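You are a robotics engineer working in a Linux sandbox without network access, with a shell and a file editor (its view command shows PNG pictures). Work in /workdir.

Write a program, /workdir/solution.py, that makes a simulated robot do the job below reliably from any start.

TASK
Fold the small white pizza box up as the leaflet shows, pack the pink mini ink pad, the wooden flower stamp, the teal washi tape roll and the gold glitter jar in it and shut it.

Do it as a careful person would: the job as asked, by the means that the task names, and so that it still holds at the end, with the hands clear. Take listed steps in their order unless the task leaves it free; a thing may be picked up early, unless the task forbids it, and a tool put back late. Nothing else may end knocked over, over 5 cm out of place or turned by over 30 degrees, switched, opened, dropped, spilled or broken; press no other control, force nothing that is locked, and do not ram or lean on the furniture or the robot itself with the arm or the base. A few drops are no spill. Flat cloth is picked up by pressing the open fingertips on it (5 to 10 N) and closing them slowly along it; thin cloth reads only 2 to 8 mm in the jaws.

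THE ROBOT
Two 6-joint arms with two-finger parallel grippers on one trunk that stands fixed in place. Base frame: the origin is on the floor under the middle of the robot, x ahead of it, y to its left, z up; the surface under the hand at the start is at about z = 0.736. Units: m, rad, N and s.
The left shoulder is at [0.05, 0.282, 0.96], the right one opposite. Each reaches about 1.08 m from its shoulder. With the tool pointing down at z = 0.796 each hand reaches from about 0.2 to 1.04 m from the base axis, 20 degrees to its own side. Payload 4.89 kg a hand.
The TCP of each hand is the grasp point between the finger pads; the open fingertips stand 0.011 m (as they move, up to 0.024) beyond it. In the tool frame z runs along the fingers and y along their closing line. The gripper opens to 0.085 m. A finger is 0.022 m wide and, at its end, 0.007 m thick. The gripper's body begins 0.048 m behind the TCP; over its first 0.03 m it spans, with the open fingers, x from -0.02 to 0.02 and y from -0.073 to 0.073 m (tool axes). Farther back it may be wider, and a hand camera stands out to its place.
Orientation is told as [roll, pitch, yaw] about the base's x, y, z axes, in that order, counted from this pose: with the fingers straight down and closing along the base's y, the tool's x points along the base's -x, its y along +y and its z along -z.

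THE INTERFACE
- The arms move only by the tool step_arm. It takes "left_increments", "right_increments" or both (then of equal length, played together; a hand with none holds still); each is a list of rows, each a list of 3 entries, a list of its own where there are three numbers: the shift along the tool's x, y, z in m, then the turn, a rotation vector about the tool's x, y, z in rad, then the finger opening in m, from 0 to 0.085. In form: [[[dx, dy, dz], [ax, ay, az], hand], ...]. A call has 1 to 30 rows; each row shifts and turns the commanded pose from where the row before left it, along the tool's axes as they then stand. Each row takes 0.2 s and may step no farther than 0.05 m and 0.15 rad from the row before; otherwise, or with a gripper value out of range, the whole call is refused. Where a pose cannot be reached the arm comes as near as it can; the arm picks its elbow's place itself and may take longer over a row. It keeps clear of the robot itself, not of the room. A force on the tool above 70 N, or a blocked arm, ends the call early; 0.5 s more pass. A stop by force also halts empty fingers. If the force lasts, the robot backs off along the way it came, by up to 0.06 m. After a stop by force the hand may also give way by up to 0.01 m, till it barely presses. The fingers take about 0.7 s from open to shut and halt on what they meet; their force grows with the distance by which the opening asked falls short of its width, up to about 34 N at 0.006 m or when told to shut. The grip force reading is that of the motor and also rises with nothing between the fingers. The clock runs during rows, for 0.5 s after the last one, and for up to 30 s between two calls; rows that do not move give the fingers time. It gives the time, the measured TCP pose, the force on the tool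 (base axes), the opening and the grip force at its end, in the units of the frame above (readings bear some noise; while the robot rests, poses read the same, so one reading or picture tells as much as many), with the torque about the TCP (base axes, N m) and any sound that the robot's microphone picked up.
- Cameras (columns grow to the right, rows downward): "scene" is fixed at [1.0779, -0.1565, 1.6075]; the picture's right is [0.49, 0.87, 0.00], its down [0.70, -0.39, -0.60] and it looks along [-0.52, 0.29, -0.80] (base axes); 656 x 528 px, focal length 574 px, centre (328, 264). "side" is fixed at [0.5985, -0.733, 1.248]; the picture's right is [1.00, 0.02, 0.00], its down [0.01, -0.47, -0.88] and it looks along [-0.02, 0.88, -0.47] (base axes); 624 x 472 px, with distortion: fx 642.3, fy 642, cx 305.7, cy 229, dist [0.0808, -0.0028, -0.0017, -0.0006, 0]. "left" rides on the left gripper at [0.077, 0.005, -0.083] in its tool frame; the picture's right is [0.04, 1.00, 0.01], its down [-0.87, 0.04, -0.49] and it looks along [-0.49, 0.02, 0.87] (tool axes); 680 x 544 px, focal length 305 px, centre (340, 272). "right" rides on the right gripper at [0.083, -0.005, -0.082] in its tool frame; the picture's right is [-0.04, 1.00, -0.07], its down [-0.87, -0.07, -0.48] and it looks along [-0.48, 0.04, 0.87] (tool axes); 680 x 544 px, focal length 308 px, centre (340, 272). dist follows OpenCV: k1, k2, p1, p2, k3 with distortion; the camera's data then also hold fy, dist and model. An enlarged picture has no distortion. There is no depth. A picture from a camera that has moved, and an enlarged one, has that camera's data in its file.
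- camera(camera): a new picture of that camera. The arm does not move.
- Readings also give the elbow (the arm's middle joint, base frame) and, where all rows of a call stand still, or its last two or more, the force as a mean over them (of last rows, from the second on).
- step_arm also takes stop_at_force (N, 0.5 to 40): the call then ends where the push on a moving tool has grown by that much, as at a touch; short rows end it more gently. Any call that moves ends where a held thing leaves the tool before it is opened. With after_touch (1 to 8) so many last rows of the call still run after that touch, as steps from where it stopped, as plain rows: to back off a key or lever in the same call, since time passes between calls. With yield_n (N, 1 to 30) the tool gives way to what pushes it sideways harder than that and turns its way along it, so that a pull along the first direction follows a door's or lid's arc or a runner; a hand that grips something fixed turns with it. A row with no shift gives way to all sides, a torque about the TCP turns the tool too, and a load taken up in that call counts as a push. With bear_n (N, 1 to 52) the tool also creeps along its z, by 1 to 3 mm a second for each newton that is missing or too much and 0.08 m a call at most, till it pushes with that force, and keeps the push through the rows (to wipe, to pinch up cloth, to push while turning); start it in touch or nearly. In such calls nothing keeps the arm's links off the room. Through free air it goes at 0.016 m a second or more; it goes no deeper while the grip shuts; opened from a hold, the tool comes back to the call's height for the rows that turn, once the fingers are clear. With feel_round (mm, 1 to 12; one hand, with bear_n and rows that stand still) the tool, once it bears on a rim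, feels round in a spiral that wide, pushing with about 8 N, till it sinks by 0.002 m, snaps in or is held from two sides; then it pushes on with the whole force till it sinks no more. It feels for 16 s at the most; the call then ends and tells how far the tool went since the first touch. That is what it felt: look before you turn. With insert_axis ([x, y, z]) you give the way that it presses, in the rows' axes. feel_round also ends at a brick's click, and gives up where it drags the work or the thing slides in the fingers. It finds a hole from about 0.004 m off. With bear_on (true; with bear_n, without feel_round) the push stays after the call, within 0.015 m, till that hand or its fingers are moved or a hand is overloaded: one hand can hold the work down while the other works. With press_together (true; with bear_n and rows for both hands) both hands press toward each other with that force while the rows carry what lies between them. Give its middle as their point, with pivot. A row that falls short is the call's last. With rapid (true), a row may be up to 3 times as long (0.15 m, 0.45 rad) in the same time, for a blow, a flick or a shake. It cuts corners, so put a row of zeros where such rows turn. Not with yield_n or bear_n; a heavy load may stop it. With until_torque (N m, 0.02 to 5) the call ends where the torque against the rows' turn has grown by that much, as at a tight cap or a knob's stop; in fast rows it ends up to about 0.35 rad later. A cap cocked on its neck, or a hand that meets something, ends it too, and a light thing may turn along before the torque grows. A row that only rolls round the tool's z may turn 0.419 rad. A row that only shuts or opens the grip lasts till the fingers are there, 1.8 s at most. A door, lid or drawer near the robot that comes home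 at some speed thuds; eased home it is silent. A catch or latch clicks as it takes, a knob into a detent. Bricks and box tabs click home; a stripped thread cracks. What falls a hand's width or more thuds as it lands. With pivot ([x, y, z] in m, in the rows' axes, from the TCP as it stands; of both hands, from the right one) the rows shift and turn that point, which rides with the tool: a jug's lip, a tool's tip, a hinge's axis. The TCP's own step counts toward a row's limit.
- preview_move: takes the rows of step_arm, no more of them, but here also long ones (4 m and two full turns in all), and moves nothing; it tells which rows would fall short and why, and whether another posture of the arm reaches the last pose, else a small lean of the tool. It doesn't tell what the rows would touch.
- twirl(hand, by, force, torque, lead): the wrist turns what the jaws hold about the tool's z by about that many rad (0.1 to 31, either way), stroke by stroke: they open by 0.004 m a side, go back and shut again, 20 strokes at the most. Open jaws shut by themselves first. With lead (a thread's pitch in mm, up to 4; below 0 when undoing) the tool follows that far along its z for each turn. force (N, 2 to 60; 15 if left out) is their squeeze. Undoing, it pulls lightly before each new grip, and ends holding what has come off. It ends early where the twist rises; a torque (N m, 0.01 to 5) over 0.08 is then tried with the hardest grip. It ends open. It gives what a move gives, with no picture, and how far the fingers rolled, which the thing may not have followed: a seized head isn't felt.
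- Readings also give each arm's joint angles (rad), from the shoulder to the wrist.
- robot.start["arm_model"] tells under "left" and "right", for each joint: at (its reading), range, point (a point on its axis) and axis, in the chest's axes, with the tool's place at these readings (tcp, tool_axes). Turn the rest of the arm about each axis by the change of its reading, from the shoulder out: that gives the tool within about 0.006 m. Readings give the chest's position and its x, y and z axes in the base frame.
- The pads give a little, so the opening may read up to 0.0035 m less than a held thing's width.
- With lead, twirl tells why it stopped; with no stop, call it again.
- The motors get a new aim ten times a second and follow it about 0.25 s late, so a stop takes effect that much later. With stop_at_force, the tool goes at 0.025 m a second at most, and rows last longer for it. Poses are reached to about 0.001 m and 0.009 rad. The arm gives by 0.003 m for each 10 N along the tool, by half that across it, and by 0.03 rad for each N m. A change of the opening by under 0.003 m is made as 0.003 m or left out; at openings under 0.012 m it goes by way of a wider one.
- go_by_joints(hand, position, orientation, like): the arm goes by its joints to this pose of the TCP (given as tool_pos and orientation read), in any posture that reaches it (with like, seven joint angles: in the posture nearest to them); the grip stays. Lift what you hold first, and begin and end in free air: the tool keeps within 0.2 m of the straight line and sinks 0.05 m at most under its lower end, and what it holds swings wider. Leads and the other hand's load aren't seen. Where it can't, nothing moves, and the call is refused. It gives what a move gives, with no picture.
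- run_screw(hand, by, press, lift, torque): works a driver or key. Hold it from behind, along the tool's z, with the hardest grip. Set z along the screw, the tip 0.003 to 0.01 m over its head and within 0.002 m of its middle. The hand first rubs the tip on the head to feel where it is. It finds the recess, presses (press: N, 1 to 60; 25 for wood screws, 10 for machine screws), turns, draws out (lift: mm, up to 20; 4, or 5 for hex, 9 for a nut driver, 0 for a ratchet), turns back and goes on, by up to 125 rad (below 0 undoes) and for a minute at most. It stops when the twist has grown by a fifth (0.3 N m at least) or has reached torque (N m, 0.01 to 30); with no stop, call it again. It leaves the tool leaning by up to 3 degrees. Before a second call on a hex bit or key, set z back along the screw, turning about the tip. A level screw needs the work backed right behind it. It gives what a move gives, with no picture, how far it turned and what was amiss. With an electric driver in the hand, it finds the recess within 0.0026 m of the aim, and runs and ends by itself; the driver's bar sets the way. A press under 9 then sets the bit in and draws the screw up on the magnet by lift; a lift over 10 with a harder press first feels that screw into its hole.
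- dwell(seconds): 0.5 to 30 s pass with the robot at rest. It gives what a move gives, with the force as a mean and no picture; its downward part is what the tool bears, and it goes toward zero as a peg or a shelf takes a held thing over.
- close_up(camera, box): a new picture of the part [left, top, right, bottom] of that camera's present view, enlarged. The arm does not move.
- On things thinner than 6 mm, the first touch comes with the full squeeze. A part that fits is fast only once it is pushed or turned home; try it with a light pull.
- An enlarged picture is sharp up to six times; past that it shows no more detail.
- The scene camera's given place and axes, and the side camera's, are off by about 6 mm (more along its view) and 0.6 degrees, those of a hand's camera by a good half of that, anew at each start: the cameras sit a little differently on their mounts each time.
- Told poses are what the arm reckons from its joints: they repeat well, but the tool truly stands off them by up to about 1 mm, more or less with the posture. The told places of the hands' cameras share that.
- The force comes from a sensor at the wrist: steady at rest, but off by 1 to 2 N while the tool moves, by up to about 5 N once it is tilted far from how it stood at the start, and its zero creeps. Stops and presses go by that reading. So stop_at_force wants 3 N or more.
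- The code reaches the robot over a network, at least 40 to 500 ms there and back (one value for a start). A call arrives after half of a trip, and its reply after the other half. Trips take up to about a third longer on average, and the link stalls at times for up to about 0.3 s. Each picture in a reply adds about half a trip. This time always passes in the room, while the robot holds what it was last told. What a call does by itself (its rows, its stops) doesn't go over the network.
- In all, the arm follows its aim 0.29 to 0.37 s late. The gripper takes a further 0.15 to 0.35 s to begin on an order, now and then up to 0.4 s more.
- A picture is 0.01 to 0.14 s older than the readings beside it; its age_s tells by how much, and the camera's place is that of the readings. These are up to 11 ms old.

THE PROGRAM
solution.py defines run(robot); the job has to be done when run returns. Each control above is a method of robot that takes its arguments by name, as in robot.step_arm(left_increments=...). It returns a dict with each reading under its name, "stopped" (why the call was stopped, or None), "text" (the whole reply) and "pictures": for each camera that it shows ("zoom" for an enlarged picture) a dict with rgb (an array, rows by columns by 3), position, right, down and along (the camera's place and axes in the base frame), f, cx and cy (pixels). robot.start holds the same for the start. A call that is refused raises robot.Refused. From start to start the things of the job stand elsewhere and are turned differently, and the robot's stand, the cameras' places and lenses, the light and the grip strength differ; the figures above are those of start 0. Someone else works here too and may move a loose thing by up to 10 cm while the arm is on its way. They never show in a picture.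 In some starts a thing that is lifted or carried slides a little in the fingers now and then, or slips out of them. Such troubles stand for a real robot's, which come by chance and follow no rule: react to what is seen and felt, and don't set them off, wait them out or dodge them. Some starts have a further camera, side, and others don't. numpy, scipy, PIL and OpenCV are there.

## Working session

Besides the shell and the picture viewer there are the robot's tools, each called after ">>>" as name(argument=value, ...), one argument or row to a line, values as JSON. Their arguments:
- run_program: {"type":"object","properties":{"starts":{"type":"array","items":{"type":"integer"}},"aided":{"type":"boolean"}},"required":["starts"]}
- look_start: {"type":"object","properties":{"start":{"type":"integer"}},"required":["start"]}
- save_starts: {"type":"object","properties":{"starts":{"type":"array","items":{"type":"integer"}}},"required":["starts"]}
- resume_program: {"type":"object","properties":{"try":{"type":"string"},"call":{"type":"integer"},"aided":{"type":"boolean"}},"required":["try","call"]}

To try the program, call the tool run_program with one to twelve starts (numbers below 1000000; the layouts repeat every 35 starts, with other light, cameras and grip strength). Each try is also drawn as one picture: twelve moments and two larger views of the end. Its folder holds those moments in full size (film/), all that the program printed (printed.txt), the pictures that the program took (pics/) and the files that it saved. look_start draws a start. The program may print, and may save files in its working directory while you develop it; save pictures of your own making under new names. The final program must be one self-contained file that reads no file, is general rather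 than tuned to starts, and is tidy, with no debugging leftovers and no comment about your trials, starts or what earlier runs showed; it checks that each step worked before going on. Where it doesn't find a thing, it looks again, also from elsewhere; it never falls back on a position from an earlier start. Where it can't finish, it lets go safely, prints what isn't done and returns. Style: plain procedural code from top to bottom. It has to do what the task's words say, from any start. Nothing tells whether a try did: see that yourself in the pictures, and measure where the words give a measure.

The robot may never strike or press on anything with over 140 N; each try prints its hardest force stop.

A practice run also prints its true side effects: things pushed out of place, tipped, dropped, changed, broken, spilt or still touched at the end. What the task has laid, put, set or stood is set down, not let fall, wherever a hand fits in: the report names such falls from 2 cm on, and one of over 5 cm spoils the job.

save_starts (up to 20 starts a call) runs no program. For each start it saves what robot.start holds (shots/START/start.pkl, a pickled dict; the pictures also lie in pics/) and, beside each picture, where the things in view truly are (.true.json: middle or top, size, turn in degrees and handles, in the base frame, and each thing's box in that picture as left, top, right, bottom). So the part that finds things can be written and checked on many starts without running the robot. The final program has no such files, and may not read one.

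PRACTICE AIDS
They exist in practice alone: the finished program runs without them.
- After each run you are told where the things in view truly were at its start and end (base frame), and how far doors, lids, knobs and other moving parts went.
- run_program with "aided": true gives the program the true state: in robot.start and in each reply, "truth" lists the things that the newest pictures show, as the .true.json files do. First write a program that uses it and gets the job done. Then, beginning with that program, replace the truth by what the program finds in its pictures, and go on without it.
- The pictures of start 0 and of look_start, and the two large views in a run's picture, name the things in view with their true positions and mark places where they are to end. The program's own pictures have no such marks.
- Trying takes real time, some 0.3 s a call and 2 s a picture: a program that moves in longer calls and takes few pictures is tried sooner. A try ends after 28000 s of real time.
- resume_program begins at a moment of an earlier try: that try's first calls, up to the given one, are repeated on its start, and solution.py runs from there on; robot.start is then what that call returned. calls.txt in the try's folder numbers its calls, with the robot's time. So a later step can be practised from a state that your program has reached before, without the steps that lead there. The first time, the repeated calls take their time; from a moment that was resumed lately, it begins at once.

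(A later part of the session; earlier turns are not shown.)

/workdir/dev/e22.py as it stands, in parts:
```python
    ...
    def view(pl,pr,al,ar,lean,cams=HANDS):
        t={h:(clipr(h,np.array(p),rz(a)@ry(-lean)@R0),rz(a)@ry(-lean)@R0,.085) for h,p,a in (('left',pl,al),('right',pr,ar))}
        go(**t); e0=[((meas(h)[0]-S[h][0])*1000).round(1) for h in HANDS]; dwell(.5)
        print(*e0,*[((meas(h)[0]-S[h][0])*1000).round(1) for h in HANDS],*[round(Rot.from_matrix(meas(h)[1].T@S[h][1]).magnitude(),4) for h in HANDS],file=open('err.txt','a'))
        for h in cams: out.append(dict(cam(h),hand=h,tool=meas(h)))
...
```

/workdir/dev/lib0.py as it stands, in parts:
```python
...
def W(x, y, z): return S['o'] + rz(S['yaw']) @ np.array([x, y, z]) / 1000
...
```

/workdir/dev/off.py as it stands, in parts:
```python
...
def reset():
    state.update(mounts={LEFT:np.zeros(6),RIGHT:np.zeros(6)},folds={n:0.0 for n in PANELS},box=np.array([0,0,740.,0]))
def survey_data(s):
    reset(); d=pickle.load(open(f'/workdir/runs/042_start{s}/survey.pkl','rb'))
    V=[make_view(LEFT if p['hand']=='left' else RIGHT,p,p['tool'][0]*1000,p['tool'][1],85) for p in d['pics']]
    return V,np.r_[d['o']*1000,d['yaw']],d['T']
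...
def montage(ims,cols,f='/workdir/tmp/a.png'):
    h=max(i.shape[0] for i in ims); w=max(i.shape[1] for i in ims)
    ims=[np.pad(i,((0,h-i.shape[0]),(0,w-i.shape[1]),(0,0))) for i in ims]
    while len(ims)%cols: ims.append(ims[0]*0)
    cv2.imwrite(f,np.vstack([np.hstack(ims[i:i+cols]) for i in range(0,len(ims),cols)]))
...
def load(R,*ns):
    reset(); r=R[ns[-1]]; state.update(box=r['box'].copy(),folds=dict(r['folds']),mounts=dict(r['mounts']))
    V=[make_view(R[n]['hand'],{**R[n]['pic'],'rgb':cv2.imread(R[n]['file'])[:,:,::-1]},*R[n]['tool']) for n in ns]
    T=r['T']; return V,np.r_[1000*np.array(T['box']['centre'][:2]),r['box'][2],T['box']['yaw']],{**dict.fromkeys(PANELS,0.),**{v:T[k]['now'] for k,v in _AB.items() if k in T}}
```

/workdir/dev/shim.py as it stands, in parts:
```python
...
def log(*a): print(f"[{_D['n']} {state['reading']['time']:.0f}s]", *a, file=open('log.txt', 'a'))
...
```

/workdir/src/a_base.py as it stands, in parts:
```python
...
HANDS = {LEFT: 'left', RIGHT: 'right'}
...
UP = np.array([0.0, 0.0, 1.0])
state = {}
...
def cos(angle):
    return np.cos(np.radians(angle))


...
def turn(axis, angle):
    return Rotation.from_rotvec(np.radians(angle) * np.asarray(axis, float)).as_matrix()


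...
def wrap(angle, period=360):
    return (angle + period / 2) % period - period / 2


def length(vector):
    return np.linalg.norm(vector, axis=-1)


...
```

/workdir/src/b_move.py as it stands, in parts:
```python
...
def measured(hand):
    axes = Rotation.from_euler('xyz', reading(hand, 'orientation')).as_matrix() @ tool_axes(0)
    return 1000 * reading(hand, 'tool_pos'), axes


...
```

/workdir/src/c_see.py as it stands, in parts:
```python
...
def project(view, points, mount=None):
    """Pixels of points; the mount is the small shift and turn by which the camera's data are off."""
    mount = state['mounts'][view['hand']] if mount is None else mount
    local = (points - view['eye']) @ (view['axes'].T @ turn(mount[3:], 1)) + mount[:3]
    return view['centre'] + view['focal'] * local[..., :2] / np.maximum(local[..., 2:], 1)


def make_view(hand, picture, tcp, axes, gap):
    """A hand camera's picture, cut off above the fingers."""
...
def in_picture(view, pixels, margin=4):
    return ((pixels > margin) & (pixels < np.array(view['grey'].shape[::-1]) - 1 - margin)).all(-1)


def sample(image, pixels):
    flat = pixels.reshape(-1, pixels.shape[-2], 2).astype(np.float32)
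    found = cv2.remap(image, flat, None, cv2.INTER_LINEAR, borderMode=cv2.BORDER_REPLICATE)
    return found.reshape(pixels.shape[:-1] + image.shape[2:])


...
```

```bash
cd /workdir && cat > tmp/i0.py <<'E'
exec(open('dev/off.py').read())
ims=[]
for s in (3,8,13,22,27,31):
    V,pose,T=survey_data(s)
    ims.append(V[9]['rgb'][:,:,::-1].astype(np.uint8))
    if s==3:
        for k,t in T.items():
            if 'centre' in t or 'top' in t: print(k,t)
        print(V[9]['eye'],V[9]['axes'],V[10]['eye'],len(V))
montage(ims,2)
E
python3 tmp/i0.py; cat dev/e22.py | head -40
```

```text
box {'name': 'small white pizza box', 'centre': [0.398, 0.11, 0.742], 'size': [0.153, 0.163, 0.003], 'yaw': -98.0, 'tilt': 0, 'foot_top_z': [0.74, 0.743]}
pink mini ink pad {'name': 'pink mini ink pad', 'centre': [0.478, -0.207, 0.76], 'size': [0.054, 0.054, 0.023], 'yaw': -171.0, 'tilt': 0, 'foot_top_z': [0.748, 0.771]}
inside {'name': 'small white pizza box inside', 'top': [0.4, 0.11, 0.743], 'size': [0.126, 0.126], 'yaw': -98.0}
wooden flower stamp {'name': 'wooden flower stamp', 'centre': [0.422, -0.152, 0.761], 'size': [0.046, 0.034, 0.025], 'yaw': -141.0, 'tilt': 0, 'foot_top_z': [0.748, 0.773]}
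teal washi tape roll {'name': 'teal washi tape roll', 'centre': [0.536, -0.162, 0.758], 'size': [0.044, 0.044, 0.019], 'yaw': 83.0, 'tilt': 0, 'foot_top_z': [0.748, 0.767]}
gold glitter jar {'name': 'gold glitter jar', 'centre': [0.5, -0.101, 0.761], 'size': [0.035, 0.035, 0.026], 'yaw': 170.0, 'tilt': 0, 'foot_top_z': [0.748, 0.775]}
left lid wing {'name': 'small white pizza box left lid wing', 'centre': [0.609, 0.167, 0.742], 'handles': [[0.618, 0.174, 0.742]], 'moves': 'turns', 'axis': [0.99, -0.15, 0.0], 'pivot': [0.604, 0.153, 0.742], 'now': 0.0, 'shut_open': [90.0, 0.0]}
left back ear {'name': 'small white pizza box left back ear', 'centre': [0.512, 0.19, 0.742], 'handles': [[0.527, 0.18, 0.742]], 'moves': 'turns', 'axis': [-0.15, -0.99, 0.0], 'pivot': [0.49, 0.195, 0.742], 'now': 0.0, 'shut_open': [90.0, 0.0]}
lid {'name': 'small white pizza box lid', 'centre': [0.593, 0.081, 0.742], 'moves': 'turns', 'axis': [-0.15, -0.99, 0.0], 'pivot': [0.518, 0.093, 0.742], 'now': 0.0, 'shut_open': [90.0, 0.0]}
lid flap {'name': 'small white pizza box lid flap', 'centre': [0.684, 0.068, 0.742], 'handles': [[0.692, 0.067, 0.742]], 'moves': 'turns', 'axis': [-0.15, -0.99, 0.0], 'pivot': [0.669, 0.07, 0.742], 'now': 0.0, 'shut_open': [90.0, 0.0]}
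pizza leaflet {'name': 'pizza box leaflet', 'centre': [0.876, 0.154, 0.873], 'size': [0.42, 0.193, 0.265], 'yaw': -84.0, 'tilt': 0, 'foot_top_z': [0.74, 1.005]}
back wall {'name': 'small white pizza box back wall', 'centre': [0.499, 0.095, 0.742], 'moves': 'turns', 'axis': [-0.15, -0.99, 0.0], 'pivot': [0.479, 0.098, 0.742], 'now': -0.0, 'shut_open': [90.0, 0.0]}
small goods board {'name': 'small goods board', 'centre': [0.491, -0.152, 0.744], 'size': [0.184, 0.184, 0.008], 'yaw': 126.0, 'tilt': 0, 'foot_top_z': [0.74, 0.748]}
right lid wing {'name': 'small white pizza box right lid wing', 'centre': [0.583, -0.005, 0.742], 'handles': [[0.59, -0.014, 0.742]], 'moves': 'turns', 'axis': [-0.99, 0.15, 0.0], 'pivot': [0.583, 0.01, 0.742], 'now': 0.0, 'shut_open': [90.0, 0.0]}
left side {'name': 'small white pizza box left side', 'centre': [0.413, 0.206, 0.742], 'moves': 'turns', 'axis': [0.99, -0.15, 0.0], 'pivot': [0.41, 0.186, 0.742], 'now': 0.0, 'shut_open': [90.0, 0.0]}
flowered tea towel {'name': 'flowered tea towel', 'centre': [0.671, -0.497, 0.761], 'corners': [[0.637, -0.351, 0.741], [0.639, -0.625, 0.747], [0.75, -0.537, 0.752], [0.701, -0.38, 0.746]], 'top_z': 0.82, 'own_corners': [[0.637, -0.351, 0.741], [0.721, -0.469, 0.742], [0.624, -0.584, 0.741], [0.69, -0.493, 0.804]], 'lies_open': 0.22}
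left front ear {'name': 'small white pizza box left front ear', 'centre': [0.311, 0.22, 0.742], 'handles': [[0.292, 0.215, 0.742]], 'moves': 'turns', 'axis': [0.15, 0.99, 0.0], 'pivot': [0.335, 0.218, 0.742], 'now': 0.0, 'shut_open': [90.0, 0.0]}
right back ear {'name': 'small white pizza box right back ear', 'centre': [0.484, 0.001, 0.742], 'handles': [[0.5, 0.002, 0.742]], 'moves': 'turns', 'axis': [-0.15, -0.99, 0.0], 'pivot': [0.461, 0.003, 0.742], 'now': 0.0, 'shut_open': [90.0, 0.0]}
right side {'name': 'small white pizza box right side', 'centre': [0.384, 0.015, 0.742], 'moves': 'turns', 'axis': [-0.99, 0.15, 0.0], 'pivot': [0.387, 0.035, 0.742], 'now': 0.0, 'shut_open': [90.0, 0.0]}
front wall {'name': 'small white pizza box front wall', 'centre': [0.298, 0.125, 0.742], 'moves': 'turns', 'axis': [0.15, 0.99, 0.0], 'pivot': [0.318, 0.122, 0.742], 'now': -0.0, 'shut_open': [90.0, 0.0]}
wall top {'name': 'small white pizza box wall top', 'centre': [0.276, 0.129, 0.742], 'moves': 'turns', 'axis': [0.15, 0.99, 0.0], 'pivot': [0.279, 0.128, 0.742], 'now': -0.0, 'shut_open': [90.0, 0.0]}
right front ear {'name': 'small white pizza box right front ear', 'centre': [0.283, 0.031, 0.742], 'handles': [[0.266, 0.037, 0.742]], 'moves': 'turns', 'axis': [0.15, 0.99, 0.0], 'pivot': [0.307, 0.026, 0.742], 'now': 0.0, 'shut_open': [90.0, 0.0]}
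[ 496.9 -110.5  999.8] [[ 0.06  1.    0.03]
 [ 0.98 -0.07  0.21]
 [ 0.21  0.01 -0.98]] [ 478.3 -201.6  994.4] 11
import pickle
def clipr(h,p,R):
    b=np.array([.06,.42 if h=='left' else -.42,.96]); w=p-R[:,2]*.242-b; dz=w[2]; r=np.linalg.norm(w[:2]); m=np.hypot(np.sqrt(.8**2-dz**2)+.09,.133)
    return p-np.r_[w[:2],0]*max(0,1-m/r)
def run(robot):
    begin(robot); out=[]
    def view(pl,pr,al,ar,lean,cams=HANDS):
        t={h:(clipr(h,np.array(p),rz(a)@ry(-lean)@R0),rz(a)@ry(-lean)@R0,.085) for h,p,a in (('left',pl,al),('right',pr,ar))}
        go(**t); e0=[((meas(h)[0]-S[h][0])*1000).round(1) for h in HANDS]; dwell(.5)
        print(*e0,*[((meas(h)[0]-S[h][0])*1000).round(1) for h in HANDS],*[round(Rot.from_matrix(meas(h)[1].T@S[h][1]).magnitude(),4) for h in HANDS],file=open('err.txt','a'))
        for h in cams: out.append(dict(cam(h),hand=h,tool=meas(h)))
    view((.52,.25,1.08),(.52,-.25,1.08),0,0,-30)
    view((.60,.25,1.08),(.60,-.25,1.08),0,0,0)
    view((.78,.25,1.08),(.78,-.25,1.08),0,0,15)
    c=W(0,30,0)
    view(c+(0,.1,.3),c+(0,-.2,.3),-45,45,10,())
    view(c+(0,.085,.17),c+(0,-.085,.17),-90,90,20)
    it=np.mean([t['centre'] for n,t in S['T'].items() if n.split()[0] in ('pink','wooden','teal','gold')],0)
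    view(c+(0,.25,.25),it+(0.07,0.04,.14),0,0,-15)
    view(c+(0,.25,.25),it+(0.0,0.02,.14),0,90,-10,['right'])
    pickle.dump(dict(pics=out,T=S['T'],o=S['o'],yaw=S['yaw']),open('survey.pkl','wb'))
```

View /workdir/tmp/a.png

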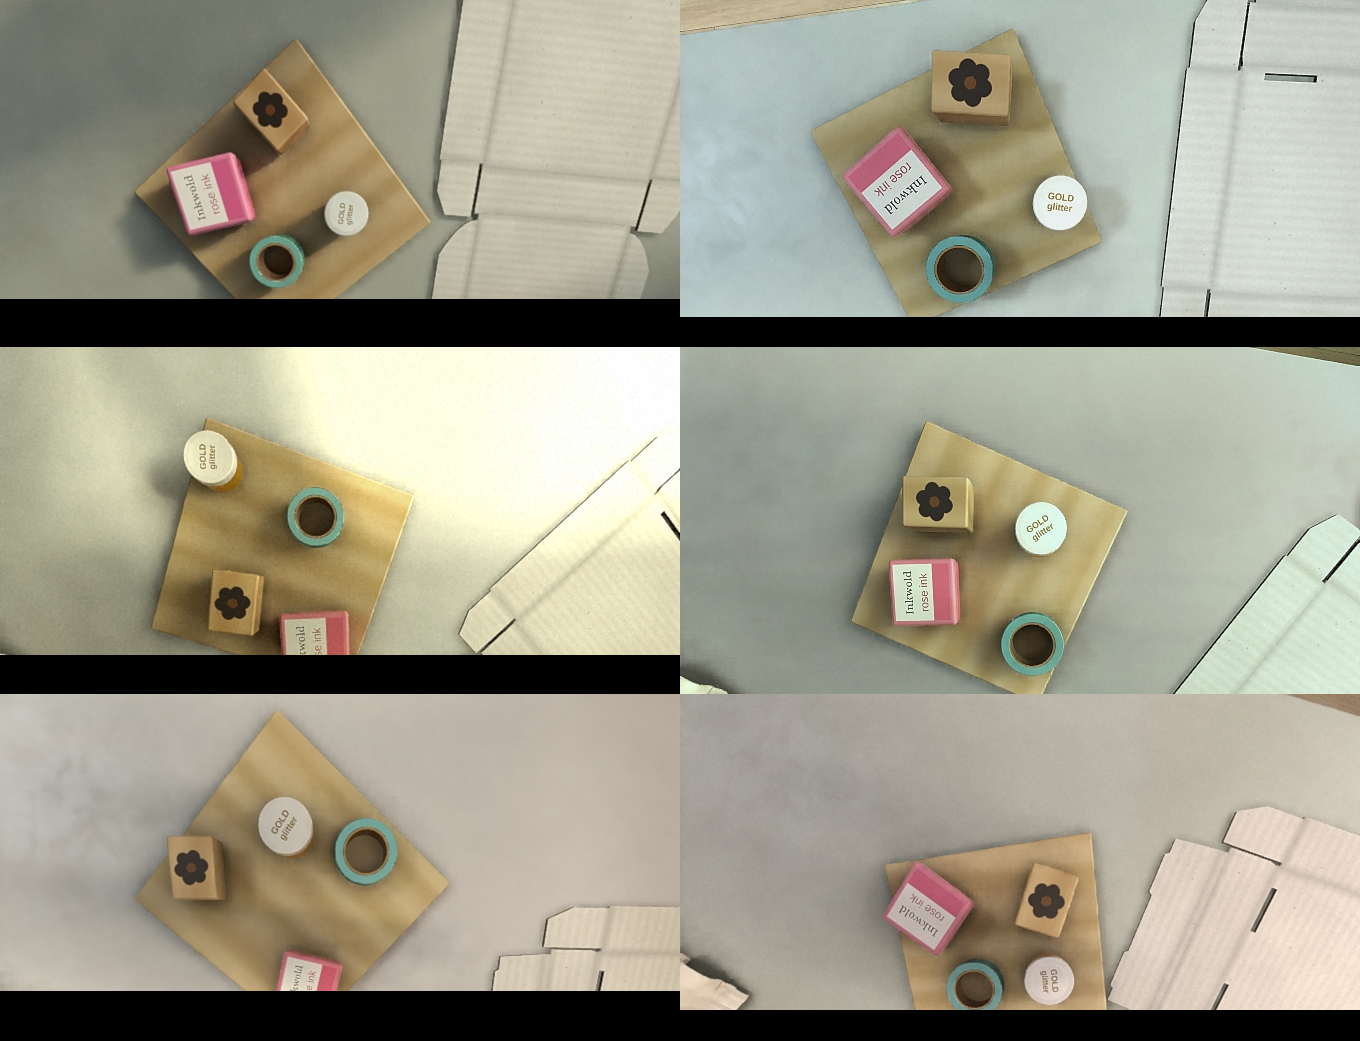

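```bash
cd /workdir && ls shots | wc -l; ls shots/0 shots/0/pics; cat > tmp/i1.py <<'E'
import json,glob,numpy as np
for s in range(35):
    T={}
    for f in glob.glob(f'shots/{s}/pics/*.true.json'):
        d=json.load(open(f)); d=d if isinstance(d,list) else d.get('things',d)
        for t in d: T[t['name']]=t
    it=[t for n,t in T.items() if n.split()[0] in('pink','wooden','teal','gold')]
    P=np.array([t['centre'][:2] for t in it])*1000
    dr=np.linalg.norm(P-(60,-420),axis=1); dl=np.linalg.norm(P-(60,420),axis=1)
    D=np.linalg.norm(P[:,None]-P,axis=2)+1e3*np.eye(len(P))
    print(s,len(it),'R %d-%d L%d'%(dr.min(),dr.max(),dl[dr.argmax()]),'gap %d'%D.min(),max(t['tilt'] for t in it),[n for n in T if 'pizza' not in n and T[n] not in it and n not in('small goods board','flowered tea towel')],end=' | ' if s%2==0 else '\n')
E
python3 tmp/i1.py
```

```text
35
shots/0:
pics
start.pkl

shots/0/pics:
000_left.json
000_left.png
000_left.true.json
000_right.json
000_right.png
000_right.true.json
000_scene.json
000_scene.png
000_scene.true.json
000_side.json
000_side.png
000_side.true.json
0 4 R 563-669 L790 gap 79 0 [] | 1 4 R 421-506 L680 gap 70 0 []
2 4 R 684-797 L893 gap 60 0 [] | 3 4 R 450-543 L681 gap 70 0 []
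4 4 R 539-665 L826 gap 72 0 [] | 5 4 R 392-494 L715 gap 80 0 []
6 4 R 535-610 L821 gap 54 0 [] | 7 4 R 382-488 L727 gap 74 0 []
8 4 R 552-644 L518 gap 72 0 [] | 9 4 R 719-824 L874 gap 83 0 []
10 4 R 495-610 L670 gap 71 0 [] | 11 4 R 667-773 L838 gap 64 0 []
12 4 R 628-736 L802 gap 73 0 [] | 13 4 R 625-780 L890 gap 71 0 []
14 4 R 589-710 L821 gap 65 0 [] | 15 4 R 786-877 L947 gap 59 0 []
16 4 R 462-547 L678 gap 67 0 [] | 17 4 R 520-621 L660 gap 60 0 []
18 4 R 527-638 L559 gap 76 0 [] | 19 4 R 744-842 L978 gap 57 0 []
20 4 R 350-462 L836 gap 77 0 [] | 21 4 R 417-551 L761 gap 86 0 []
22 4 R 506-631 L732 gap 65 0 [] | 23 4 R 414-512 L611 gap 56 0 []
24 4 R 382-507 L729 gap 83 0 [] | 25 4 R 489-582 L823 gap 76 0 []
26 4 R 424-535 L699 gap 63 0 [] | 27 4 R 633-749 L872 gap 59 0 []
28 4 R 605-685 L758 gap 54 0 [] | 29 4 R 392-526 L756 gap 68 0 []
30 4 R 500-600 L729 gap 71 0 [] | 31 4 R 739-825 L884 gap 61 0 []
32 4 R 633-767 L852 gap 77 0 [] | 33 4 R 419-529 L809 gap 62 0 []
34 4 R 561-673 L754 gap 70 0 [] | 
```

>>> save_starts(
  starts=[1001,1002,1003,1004,1005,1006,1007,1008,1009,1010,1011,1012,1013,1014,1015,1016,1017,1018,1019,1020],
)

```text
shots/1001: start.pkl, pics/000_scene.true.json, pics/000_right.true.json, pics/000_left.true.json, pics/000_side.true.json
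shots/1002: start.pkl, pics/000_scene.true.json, pics/000_right.true.json, pics/000_left.true.json, pics/000_side.true.json
shots/1003: start.pkl, pics/000_scene.true.json, pics/000_right.true.json, pics/000_left.true.json, pics/000_side.true.json
shots/1004: start.pkl, pics/000_scene.true.json, pics/000_right.true.json, pics/000_left.true.json, pics/000_side.true.json
shots/1005: start.pkl, pics/000_scene.true.json, pics/000_right.true.json, pics/000_left.true.json, pics/000_side.true.json
shots/1006: start.pkl, pics/000_scene.true.json, pics/000_right.true.json, pics/000_left.true.json, pics/000_side.true.json
shots/1007: start.pkl, pics/000_scene.true.json, pics/000_right.true.json, pics/000_left.true.json, pics/000_side.true.json
shots/1008: start.pkl, pics/000_scene.true.json, pics/000_right.true.json, pics/000_left.true.json, pics/000_side.true.json
shots/1009: start.pkl, pics/000_scene.true.json, pics/000_right.true.json, pics/000_left.true.json, pics/000_side.true.json
shots/1010: start.pkl, pics/000_scene.true.json, pics/000_right.true.json, pics/000_left.true.json, pics/000_side.true.json
shots/1011: start.pkl, pics/000_scene.true.json, pics/000_right.true.json, pics/000_left.true.json, pics/000_side.true.json
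shots/1012: start.pkl, pics/000_scene.true.json, pics/000_right.true.json, pics/000_left.true.json, pics/000_side.true.json
shots/1013: start.pkl, pics/000_scene.true.json, pics/000_right.true.json, pics/000_left.true.json, pics/000_side.true.json
shots/1014: start.pkl, pics/000_scene.true.json, pics/000_right.true.json, pics/000_left.true.json, pics/000_side.true.json
shots/1015: start.pkl, pics/000_scene.true.json, pics/000_right.true.json, pics/000_left.true.json, pics/000_side.true.json
shots/1016: start.pkl, pics/000_scene.true.json, pics/000_right.true.json, pics/000_left.true.json, pics/000_side.true.json
shots/1017: start.pkl, pics/000_scene.true.json, pics/000_right.true.json, pics/000_left.true.json, pics/000_side.true.json
shots/1018: start.pkl, pics/000_scene.true.json, pics/000_right.true.json, pics/000_left.true.json, pics/000_side.true.json
shots/1019: start.pkl, pics/000_scene.true.json, pics/000_right.true.json, pics/000_left.true.json, pics/000_side.true.json
shots/1020: start.pkl, pics/000_scene.true.json, pics/000_right.true.json, pics/000_left.true.json, pics/000_side.true.json
```

```bash
cd /workdir && cat >> dev/off.py <<'E'
import json
def shot_truth(s):
    T={}
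    for f in glob.glob(f'/workdir/shots/{s}/pics/*.true.json'):
        d=json.load(open(f)); d=d if isinstance(d,list) else d.get('things',d)
        for t in d: T[t['name'].replace('small white pizza ','').replace('box ','')]=t
    return T
def shot(s):
    reset(); d=pickle.load(open(f'/workdir/shots/{s}/start.pkl','rb')); state['reading']=d; T=shot_truth(s)
    state['box']=np.r_[1000*np.array(T['box']['centre'][:2]),1000*T['box']['foot_top_z'][0],T['box']['yaw']]
    return [make_view(h,d['pictures'][HANDS[h]],*measured(h),85) for h in HANDS],T
ITEMS={'ink pad':'pink mini ink pad','stamp':'wooden flower stamp','tape roll':'teal washi tape roll','glitter jar':'gold glitter jar'}
E
cat > tmp/i2.py <<'E'
exec(open('dev/off.py').read())
for s in (1001,1001%35,1002,1002%35):
    T=shot_truth(s); print(s,T['box']['centre'],T['box']['yaw'],[(T[n]['centre'],T[n]['size'],T[n]['yaw']) for n in list(ITEMS.values())[:2]])
ims=[]
for s in list(range(1001,1021))+list(range(15,25)):
    V,T=shot(s); c=np.array(T['small goods board']['centre'])*1000
    g=np.dstack([c[:2]+1.2*(np.indices((250,250)).transpose(1,2,0)-125),np.full((250,250),c[2]+27)])
    px=project(V[1],g); ims.append((sample(V[1]['rgb'],px)*in_picture(V[1],px)[...,None])[:,:,::-1].astype(np.uint8))
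montage(ims,6)
E
python3 tmp/i2.py
```

```text
1001 [0.569, 0.075, 0.75] 2.0 [([0.549, -0.164, 0.766], [0.047, 0.047, 0.02], -162.0), ([0.535, -0.256, 0.768], [0.045, 0.033, 0.025], -3.0)]
21 [0.569, 0.075, 0.75] 2.0 [([0.549, -0.164, 0.766], [0.047, 0.047, 0.02], -162.0), ([0.535, -0.256, 0.768], [0.045, 0.033, 0.025], -3.0)]
1002 [0.645, 0.168, 0.749] 57.0 [([0.557, -0.166, 0.766], [0.05, 0.05, 0.021], -176.0), ([0.492, -0.156, 0.769], [0.048, 0.035, 0.026], -90.0)]
22 [0.645, 0.168, 0.749] 57.0 [([0.557, -0.166, 0.766], [0.05, 0.05, 0.021], -176.0), ([0.492, -0.156, 0.769], [0.048, 0.035, 0.026], -90.0)]Traceback (most recent call last):
  File "/workdir/tmp/i2.py", line 6, in <module>
    V,T=shot(s); c=np.array(T['small goods board']['centre'])*1000
                            ~^^^^^^^^^^^^^^^^^^^^^
KeyError: 'small goods board'
```

View /workdir/tmp/a.png

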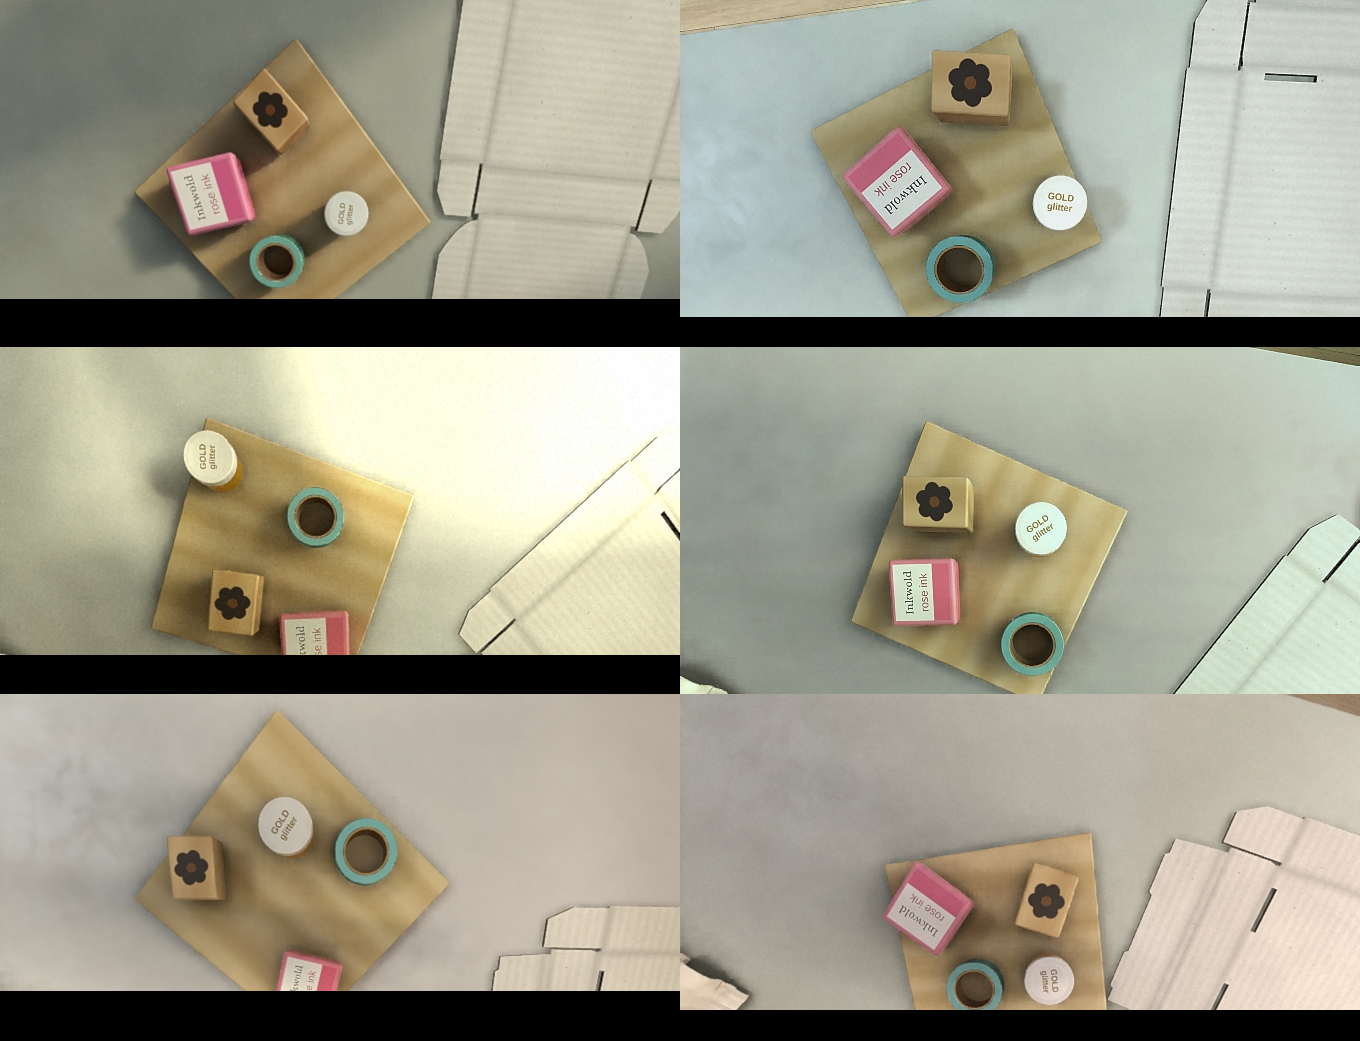

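```bash
cd /workdir && cat > tmp/i2.py <<'E'
exec(open('dev/off.py').read())
ims=[]
for s in list(range(1001,1021))+list(range(6,21)):
    V,T=shot(s); c=np.mean([T[n]['centre'] for n in ITEMS.values()],0)*1000
    if 'small goods board' not in T: print(s,'no board',[T[n]['foot_top_z'][0]-T['box']['foot_top_z'][0] for n in ITEMS.values()])
    g=np.dstack([c[:2]+1.4*(np.indices((200,200)).transpose(1,2,0)-100),np.full((200,200),c[2]+12)])
    px=project(V[1],g); ims.append((sample(V[1]['rgb'],px)*in_picture(V[1],px)[...,None])[:,:,::-1].astype(np.uint8))
montage(ims,7)
E
python3 tmp/i2.py
```

```text
1004 no board [0.008000000000000007, 0.008000000000000007, 0.008000000000000007, 0.008000000000000007]
1006 no board [0.008000000000000007, 0.008000000000000007, 0.008000000000000007, 0.008000000000000007]
1014 no board [0.008000000000000007, 0.008000000000000007, 0.008000000000000007, 0.008000000000000007]
1017 no board [0.008000000000000007, 0.008000000000000007, 0.008000000000000007, 0.008000000000000007]
1018 no board [0.008000000000000007, 0.008000000000000007, 0.008000000000000007, 0.008000000000000007]
1020 no board [0.008000000000000007, 0.008000000000000007, 0.008000000000000007, 0.008000000000000007]
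7 no board [0.009000000000000008, 0.009000000000000008, 0.009000000000000008, 0.009000000000000008]
9 no board [0.008000000000000007, 0.008000000000000007, 0.008000000000000007, 0.008000000000000007]
11 no board [0.008000000000000007, 0.008000000000000007, 0.008000000000000007, 0.008000000000000007]
15 no board [0.008000000000000007, 0.008000000000000007, 0.008000000000000007, 0.008000000000000007]
20 no board [0.007000000000000006, 0.007000000000000006, 0.007000000000000006, 0.007000000000000006]
```

View /workdir/tmp/a.png

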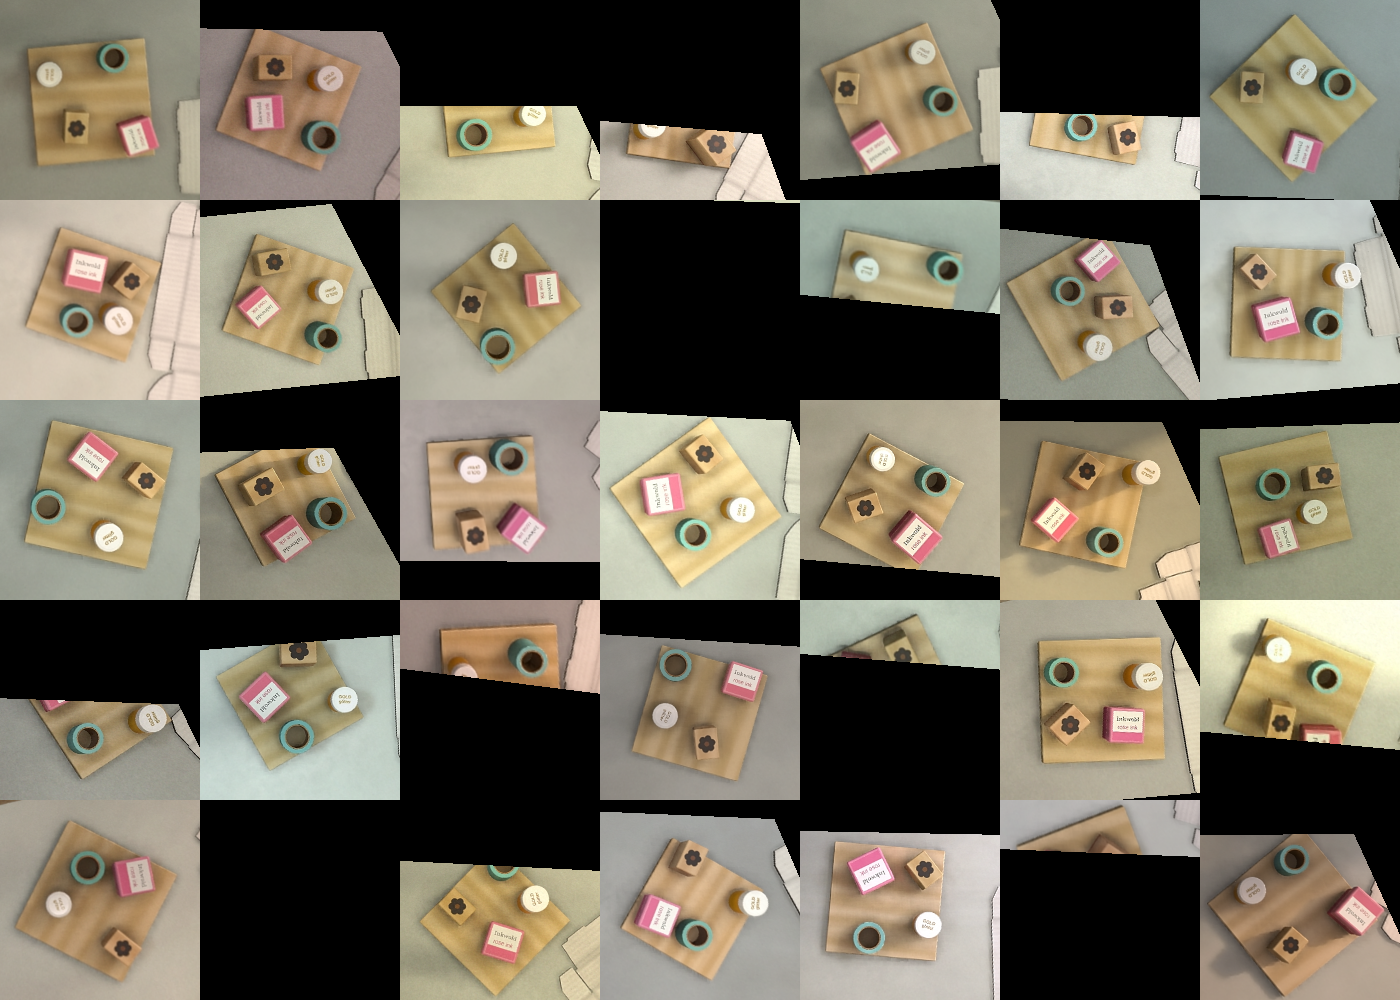

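```bash
cd /workdir && cat > tmp/i3.py <<'E'
exec(open('dev/off.py').read())
ims=[]
for n in ITEMS.values():
  for s in (3,8,13,22,27,31):
    V,pose,T=survey_data(s); t=T[n]
    c=np.r_[t['centre'][:2],t['foot_top_z'][1]]*1000
    g=np.dstack([(np.indices((200,200)).transpose(1,2,0)[...,::-1]-99.5)/3*t['size'][0]*1000/{'p':50,'w':46,'t':44.5,'g':36.5}[n[0]],np.zeros((200,200))])@turn(UP,t['yaw']).T+c
    v=V[9] if in_picture(V[9],project(V[9],c),40) else V[10]
    px=project(v,g); ims.append((sample(v['rgb'],px)*in_picture(v,px)[...,None])[:,:,::-1].astype(np.uint8))
montage(ims,6)
E
python3 tmp/i3.py
```

```text
(no output)
```

View /workdir/tmp/a.png

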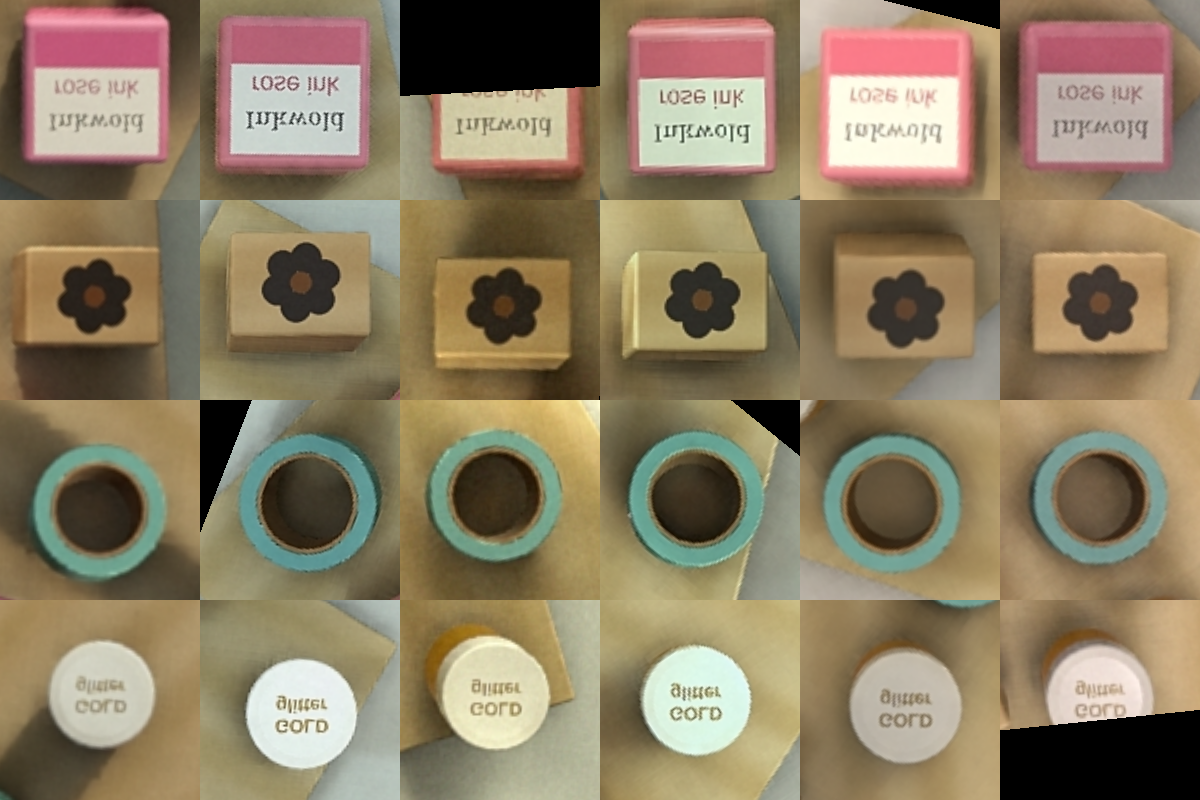

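```bash
cd /workdir && cat > src/f_pack.py <<'E'
# ---------------------------------------------------------------- packing

BOARD = 8.0

# Thing: its usual length, width and height, the turn after which it looks the same, the mix of the colour
# channels in which it stands out, and the part of its top that does so.
THINGS = {
    'ink pad': ((50, 50, 21), 360, (1, -1.5, 0.5),
                lambda p: (abs(p.real) < 25) & (abs(p.imag) < 25) & ((abs(p.real) > 21) | (abs(p.imag - 6.5) > 14.5))),
    'stamp': ((46, 34, 25), 180, (1, 0, 0),
              lambda p: (abs(p.real) < 23) & (abs(p.imag) < 17) & (abs(p) > 11.6 - 1.2 * np.cos(6 * np.angle(p)))),
    'tape roll': ((44.5, 44.5, 20), 1, (-1, 1, 0), lambda p: (abs(p) > 16) & (abs(p) < 22.2)),
    'glitter jar': ((36.5, 36.5, 28), 1, (0.5, 0, 0.5), lambda p: abs(p) < 18.2),
}


def slopes(image):
    return np.dstack(np.gradient(cv2.GaussianBlur(image.astype(np.float32), (0, 0), 1)))


def spot_thing(view, name, around, radius, foot=BOARD, cell=1.0):
    """The best match of a thing's top near a place in a picture: how good it is, its place, yaw and size."""
    size, period, mix, shape = THINGS[name]
    count = int((radius + 40) / cell)
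    cells = around[:2] + cell * (np.indices((2 * count + 1,) * 2).transpose(1, 2, 0) - count)
    pixels = project(view, np.dstack([cells, np.full(cells.shape[:2], state['box'][2] + foot + size[2])]))
    edges = slopes(np.log(sample(view['rgb'], pixels) + 20) @ mix)
    edges *= (in_picture(view, pixels) / np.hypot(length(edges), 0.03))[..., None]
    half, matches = int(40 / cell), []
    fine = cell * (np.indices((4 * half + 2,) * 2).T @ (1j, 1) - (2 * half + 0.5) * (1 + 1j)) / 2
    for yaw, scale in product(np.arange(0, period, 5 * cell), np.arange(0.88, 1.13, 0.03 * cell)):
        drawn = shape(fine / scale * np.exp(-1j * np.radians(yaw))).astype(np.float32)
        stencil = slopes(cv2.resize(drawn, None, fx=0.5, fy=0.5))
        _, match, _, (j, i) = cv2.minMaxLoc(cv2.matchTemplate(edges, stencil / length(stencil).sum(), cv2.TM_CCORR))
        matches.append({'match': match, 'place': cells[i + half, j + half], 'yaw': yaw, 'size': scale * np.array(size)})
    return max(matches, key=lambda found: found['match'])


E
cat > tmp/i4.py <<'E'
exec(open('dev/off.py').read())
def ev(v,T,cell):
    out=[]
    for k,n in ITEMS.items():
        t=T[n]; c=np.r_[t['centre'][:2],t['foot_top_z'][1]]*1000; c0=np.mean([T[n]['centre'] for n in ITEMS.values()],0)*1000
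        vis=in_picture(v,project(v,c),22)
        f=spot_thing(v,k,c0,110*cell,cell=cell); e=length(f['place']-c[:2])
        out.append((vis,f['match'],e,wrap(f['yaw']-t['yaw'],90 if k=='ink pad' else 180) if k in('ink pad','stamp') else 0,f['size'][0]-1000*t['size'][0]))
    return out
def rep(R):
    R=np.array(R,float)
    for i,k in enumerate(ITEMS):
        r=R[:,i]; ok=r[:,2]<12; vis=r[:,0]>0
        print(k,'vis',vis.sum(),'missed',(vis&~ok).sum(),'true',np.sort(r[vis&ok,1])[[0,1,2,-1]],'false',np.sort(r[~ok,1])[-3:],'yaw',abs(r[vis&ok,3]).max(),'size',r[vis&ok,4].min().round(1),r[vis&ok,4].max().round(1))
t0=time.time(); R=[]
for s in (3,8,13,22,27,31):
    V,pose,T=survey_data(s); state['box']=pose; state['box'][2]=1000*T['box']['foot_top_z'][0]
    for v in V[9:11]: R.append(ev(v,T,1))
rep(R); print((time.time()-t0)/len(R)); t0=time.time()
R=[]
for s in list(range(1001,1021))+list(range(35)):
    V,T=shot(s); R.append(ev(V[1],T,2))
rep(R); print((time.time()-t0)/len(R))
E
python3 tmp/i4.py
```

```text
ink pad vis 9 missed 0 true [0.77 0.78 0.87 0.91] false [] yaw 3.0 size -2.5 1.5
stamp vis 11 missed 0 true [0.67 0.7  0.73 0.85] false [] yaw 3.0 size -2.0 1.1
tape roll vis 9 missed 0 true [0.7  0.9  0.91 0.93] false [0.33] yaw 0.0 size -0.2 2.2
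glitter jar vis 8 missed 0 true [0.89 0.9  0.9  0.94] false [0.56 0.58 0.62] yaw 0.0 size -1.8 0.6
5.230559825897217
ink pad vis 37 missed 2 true [0.66 0.74 0.74 0.9 ] false [0.49 0.72 0.77] yaw 4.0 size -3.0 4.0
stamp vis 41 missed 3 true [0.55 0.6  0.61 0.82] false [0.59 0.64 0.74] yaw 7.0 size -3.5 0.2
tape roll vis 42 missed 1 true [0.74 0.75 0.77 0.9 ] false [0.41 0.75 0.81] yaw 0.0 size -0.5 4.2
glitter jar vis 42 missed 1 true [0.62 0.81 0.81 0.93] false [0.52 0.64 0.77] yaw 0.0 size -2.7 0.7
2.481059455871582
```

```bash
cd /workdir && cat > tmp/i5.py <<'E'
exec(open('tmp/i4.py').read().split('t0=time')[0])
for s in list(range(1001,1021))+list(range(35)):
    V,T=shot(s)
    for k,r in zip(ITEMS,ev(V[1],T,2)):
        if r[2]>12 and (r[0] or r[1]>.55): print(s,k,np.array(r,float))
E
python3 tmp/i5.py
```

```text
1009 stamp [ 1.    0.53 71.29 30.   -4.52]
1019 ink pad [ 1.    0.77 12.97  0.   -0.  ]
7 stamp [  0.     0.64 109.52 -87.    -7.52]
22 glitter jar [  0.     0.64 109.81   0.     4.88]
24 ink pad [ 1.    0.72 17.84  4.    1.  ]
26 stamp [ 1.    0.74 12.45 -3.   -2.52]
26 tape roll [ 0.    0.75 13.25  0.    2.5 ]
34 stamp [ 1.    0.59 12.75  7.    0.24]
34 tape roll [ 1.    0.81 12.1   0.    2.5 ]
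34 glitter jar [ 1.    0.77 14.58  0.    0.5 ]
```

```bash
cd /workdir && cat > tmp/i6.py <<'E'
exec(open('dev/off.py').read())
for s in range(35):
    T=shot_truth(s); L=T.get('pizza leaflet'); W=T.get('flowered tea towel')
    P=np.array([T[n]['centre'] for n in ITEMS.values()])*1000
    d=w=-1
    if L:
        q=abs((P-1000*np.array(L['centre']))@turn(UP,L['yaw']))[:,:2]-500*np.array(L['size'][:2]); d=length(q.clip(0)).min()
    if W: w=min(length(P[:,:2]-1000*np.array(c[:2])).min() for c in W['corners']+W['own_corners'])
    print(s,int(d),int(w),int(1000*(W['top_z']-T['box']['foot_top_z'][0])) if W else '',end=' | ')
E
python3 tmp/i6.py; grep -n "def at\|def TR\|def lidpt" -A4 dev/lib0.py dev/stages.py | head -30
```

```text
0 -1 -1  | 1 268 178 80 | 2 -1 -1  | 3 283 214 79 | 4 -1 180 80 | 5 -1 242 79 | 6 -1 173 80 | 7 -1 212 80 | 8 -1 -1  | 9 -1 -1  | 10 -1 -1  | 11 -1 -1  | 12 -1 226 80 | 13 -1 187 81 | 14 -1 -1  | 15 -1 -1  | 16 -1 -1  | 17 -1 212 79 | 18 -1 -1  | 19 -1 -1  | 20 312 176 79 | 21 -1 -1  | 22 -1 196 80 | 23 -1 240 79 | 24 -1 266 80 | 25 -1 162 80 | 26 -1 271 79 | 27 -1 -1  | 28 -1 268 79 | 29 -1 -1  | 30 -1 -1  | 31 -1 -1  | 32 -1 -1  | 33 -1 -1  | 34 -1 -1  | dev/lib0.py:77:def TR(az, lean=0, roll=0):
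dev/lib0.py-78-    """tool -x (face without camera) points along box azimuth az; lean>0: the tip points ahead (body behind)"""
dev/lib0.py-79-    return rz(S['yaw'] + az) @ ry(-lean) @ rx(roll) @ R0
dev/lib0.py:80:def at(P, R, g, off=(0, 0, 0)):
dev/lib0.py-81-    return (W(*P) - R @ (np.array(off) / 1000 + [0, 0, tipz(g)]), R, g)
dev/lib0.py-82-def tip(h, off=(0, 0, 0)):
dev/lib0.py-83-    p, R = meas(h); return toB(p + R @ (np.array(off) / 1000 + [0, 0, tipz(S[h][2])]))
dev/lib0.py-84-def FB(h): return (force(h) @ rz(S['yaw'])).round(1)
--
dev/stages.py:70:def lidpt(a,r,n):
dev/stages.py-71-    c,s=cs(a); b=min(a,90)
dev/stages.py-72-    return 81.6+39.1*cs(b)[0]+r*c+n*s, 1.5+39.1*cs(b)[1]+r*s-n*c
dev/stages.py-73-def tray_lift(h='right',top=100):
dev/stages.py-74-    g=0.06
```

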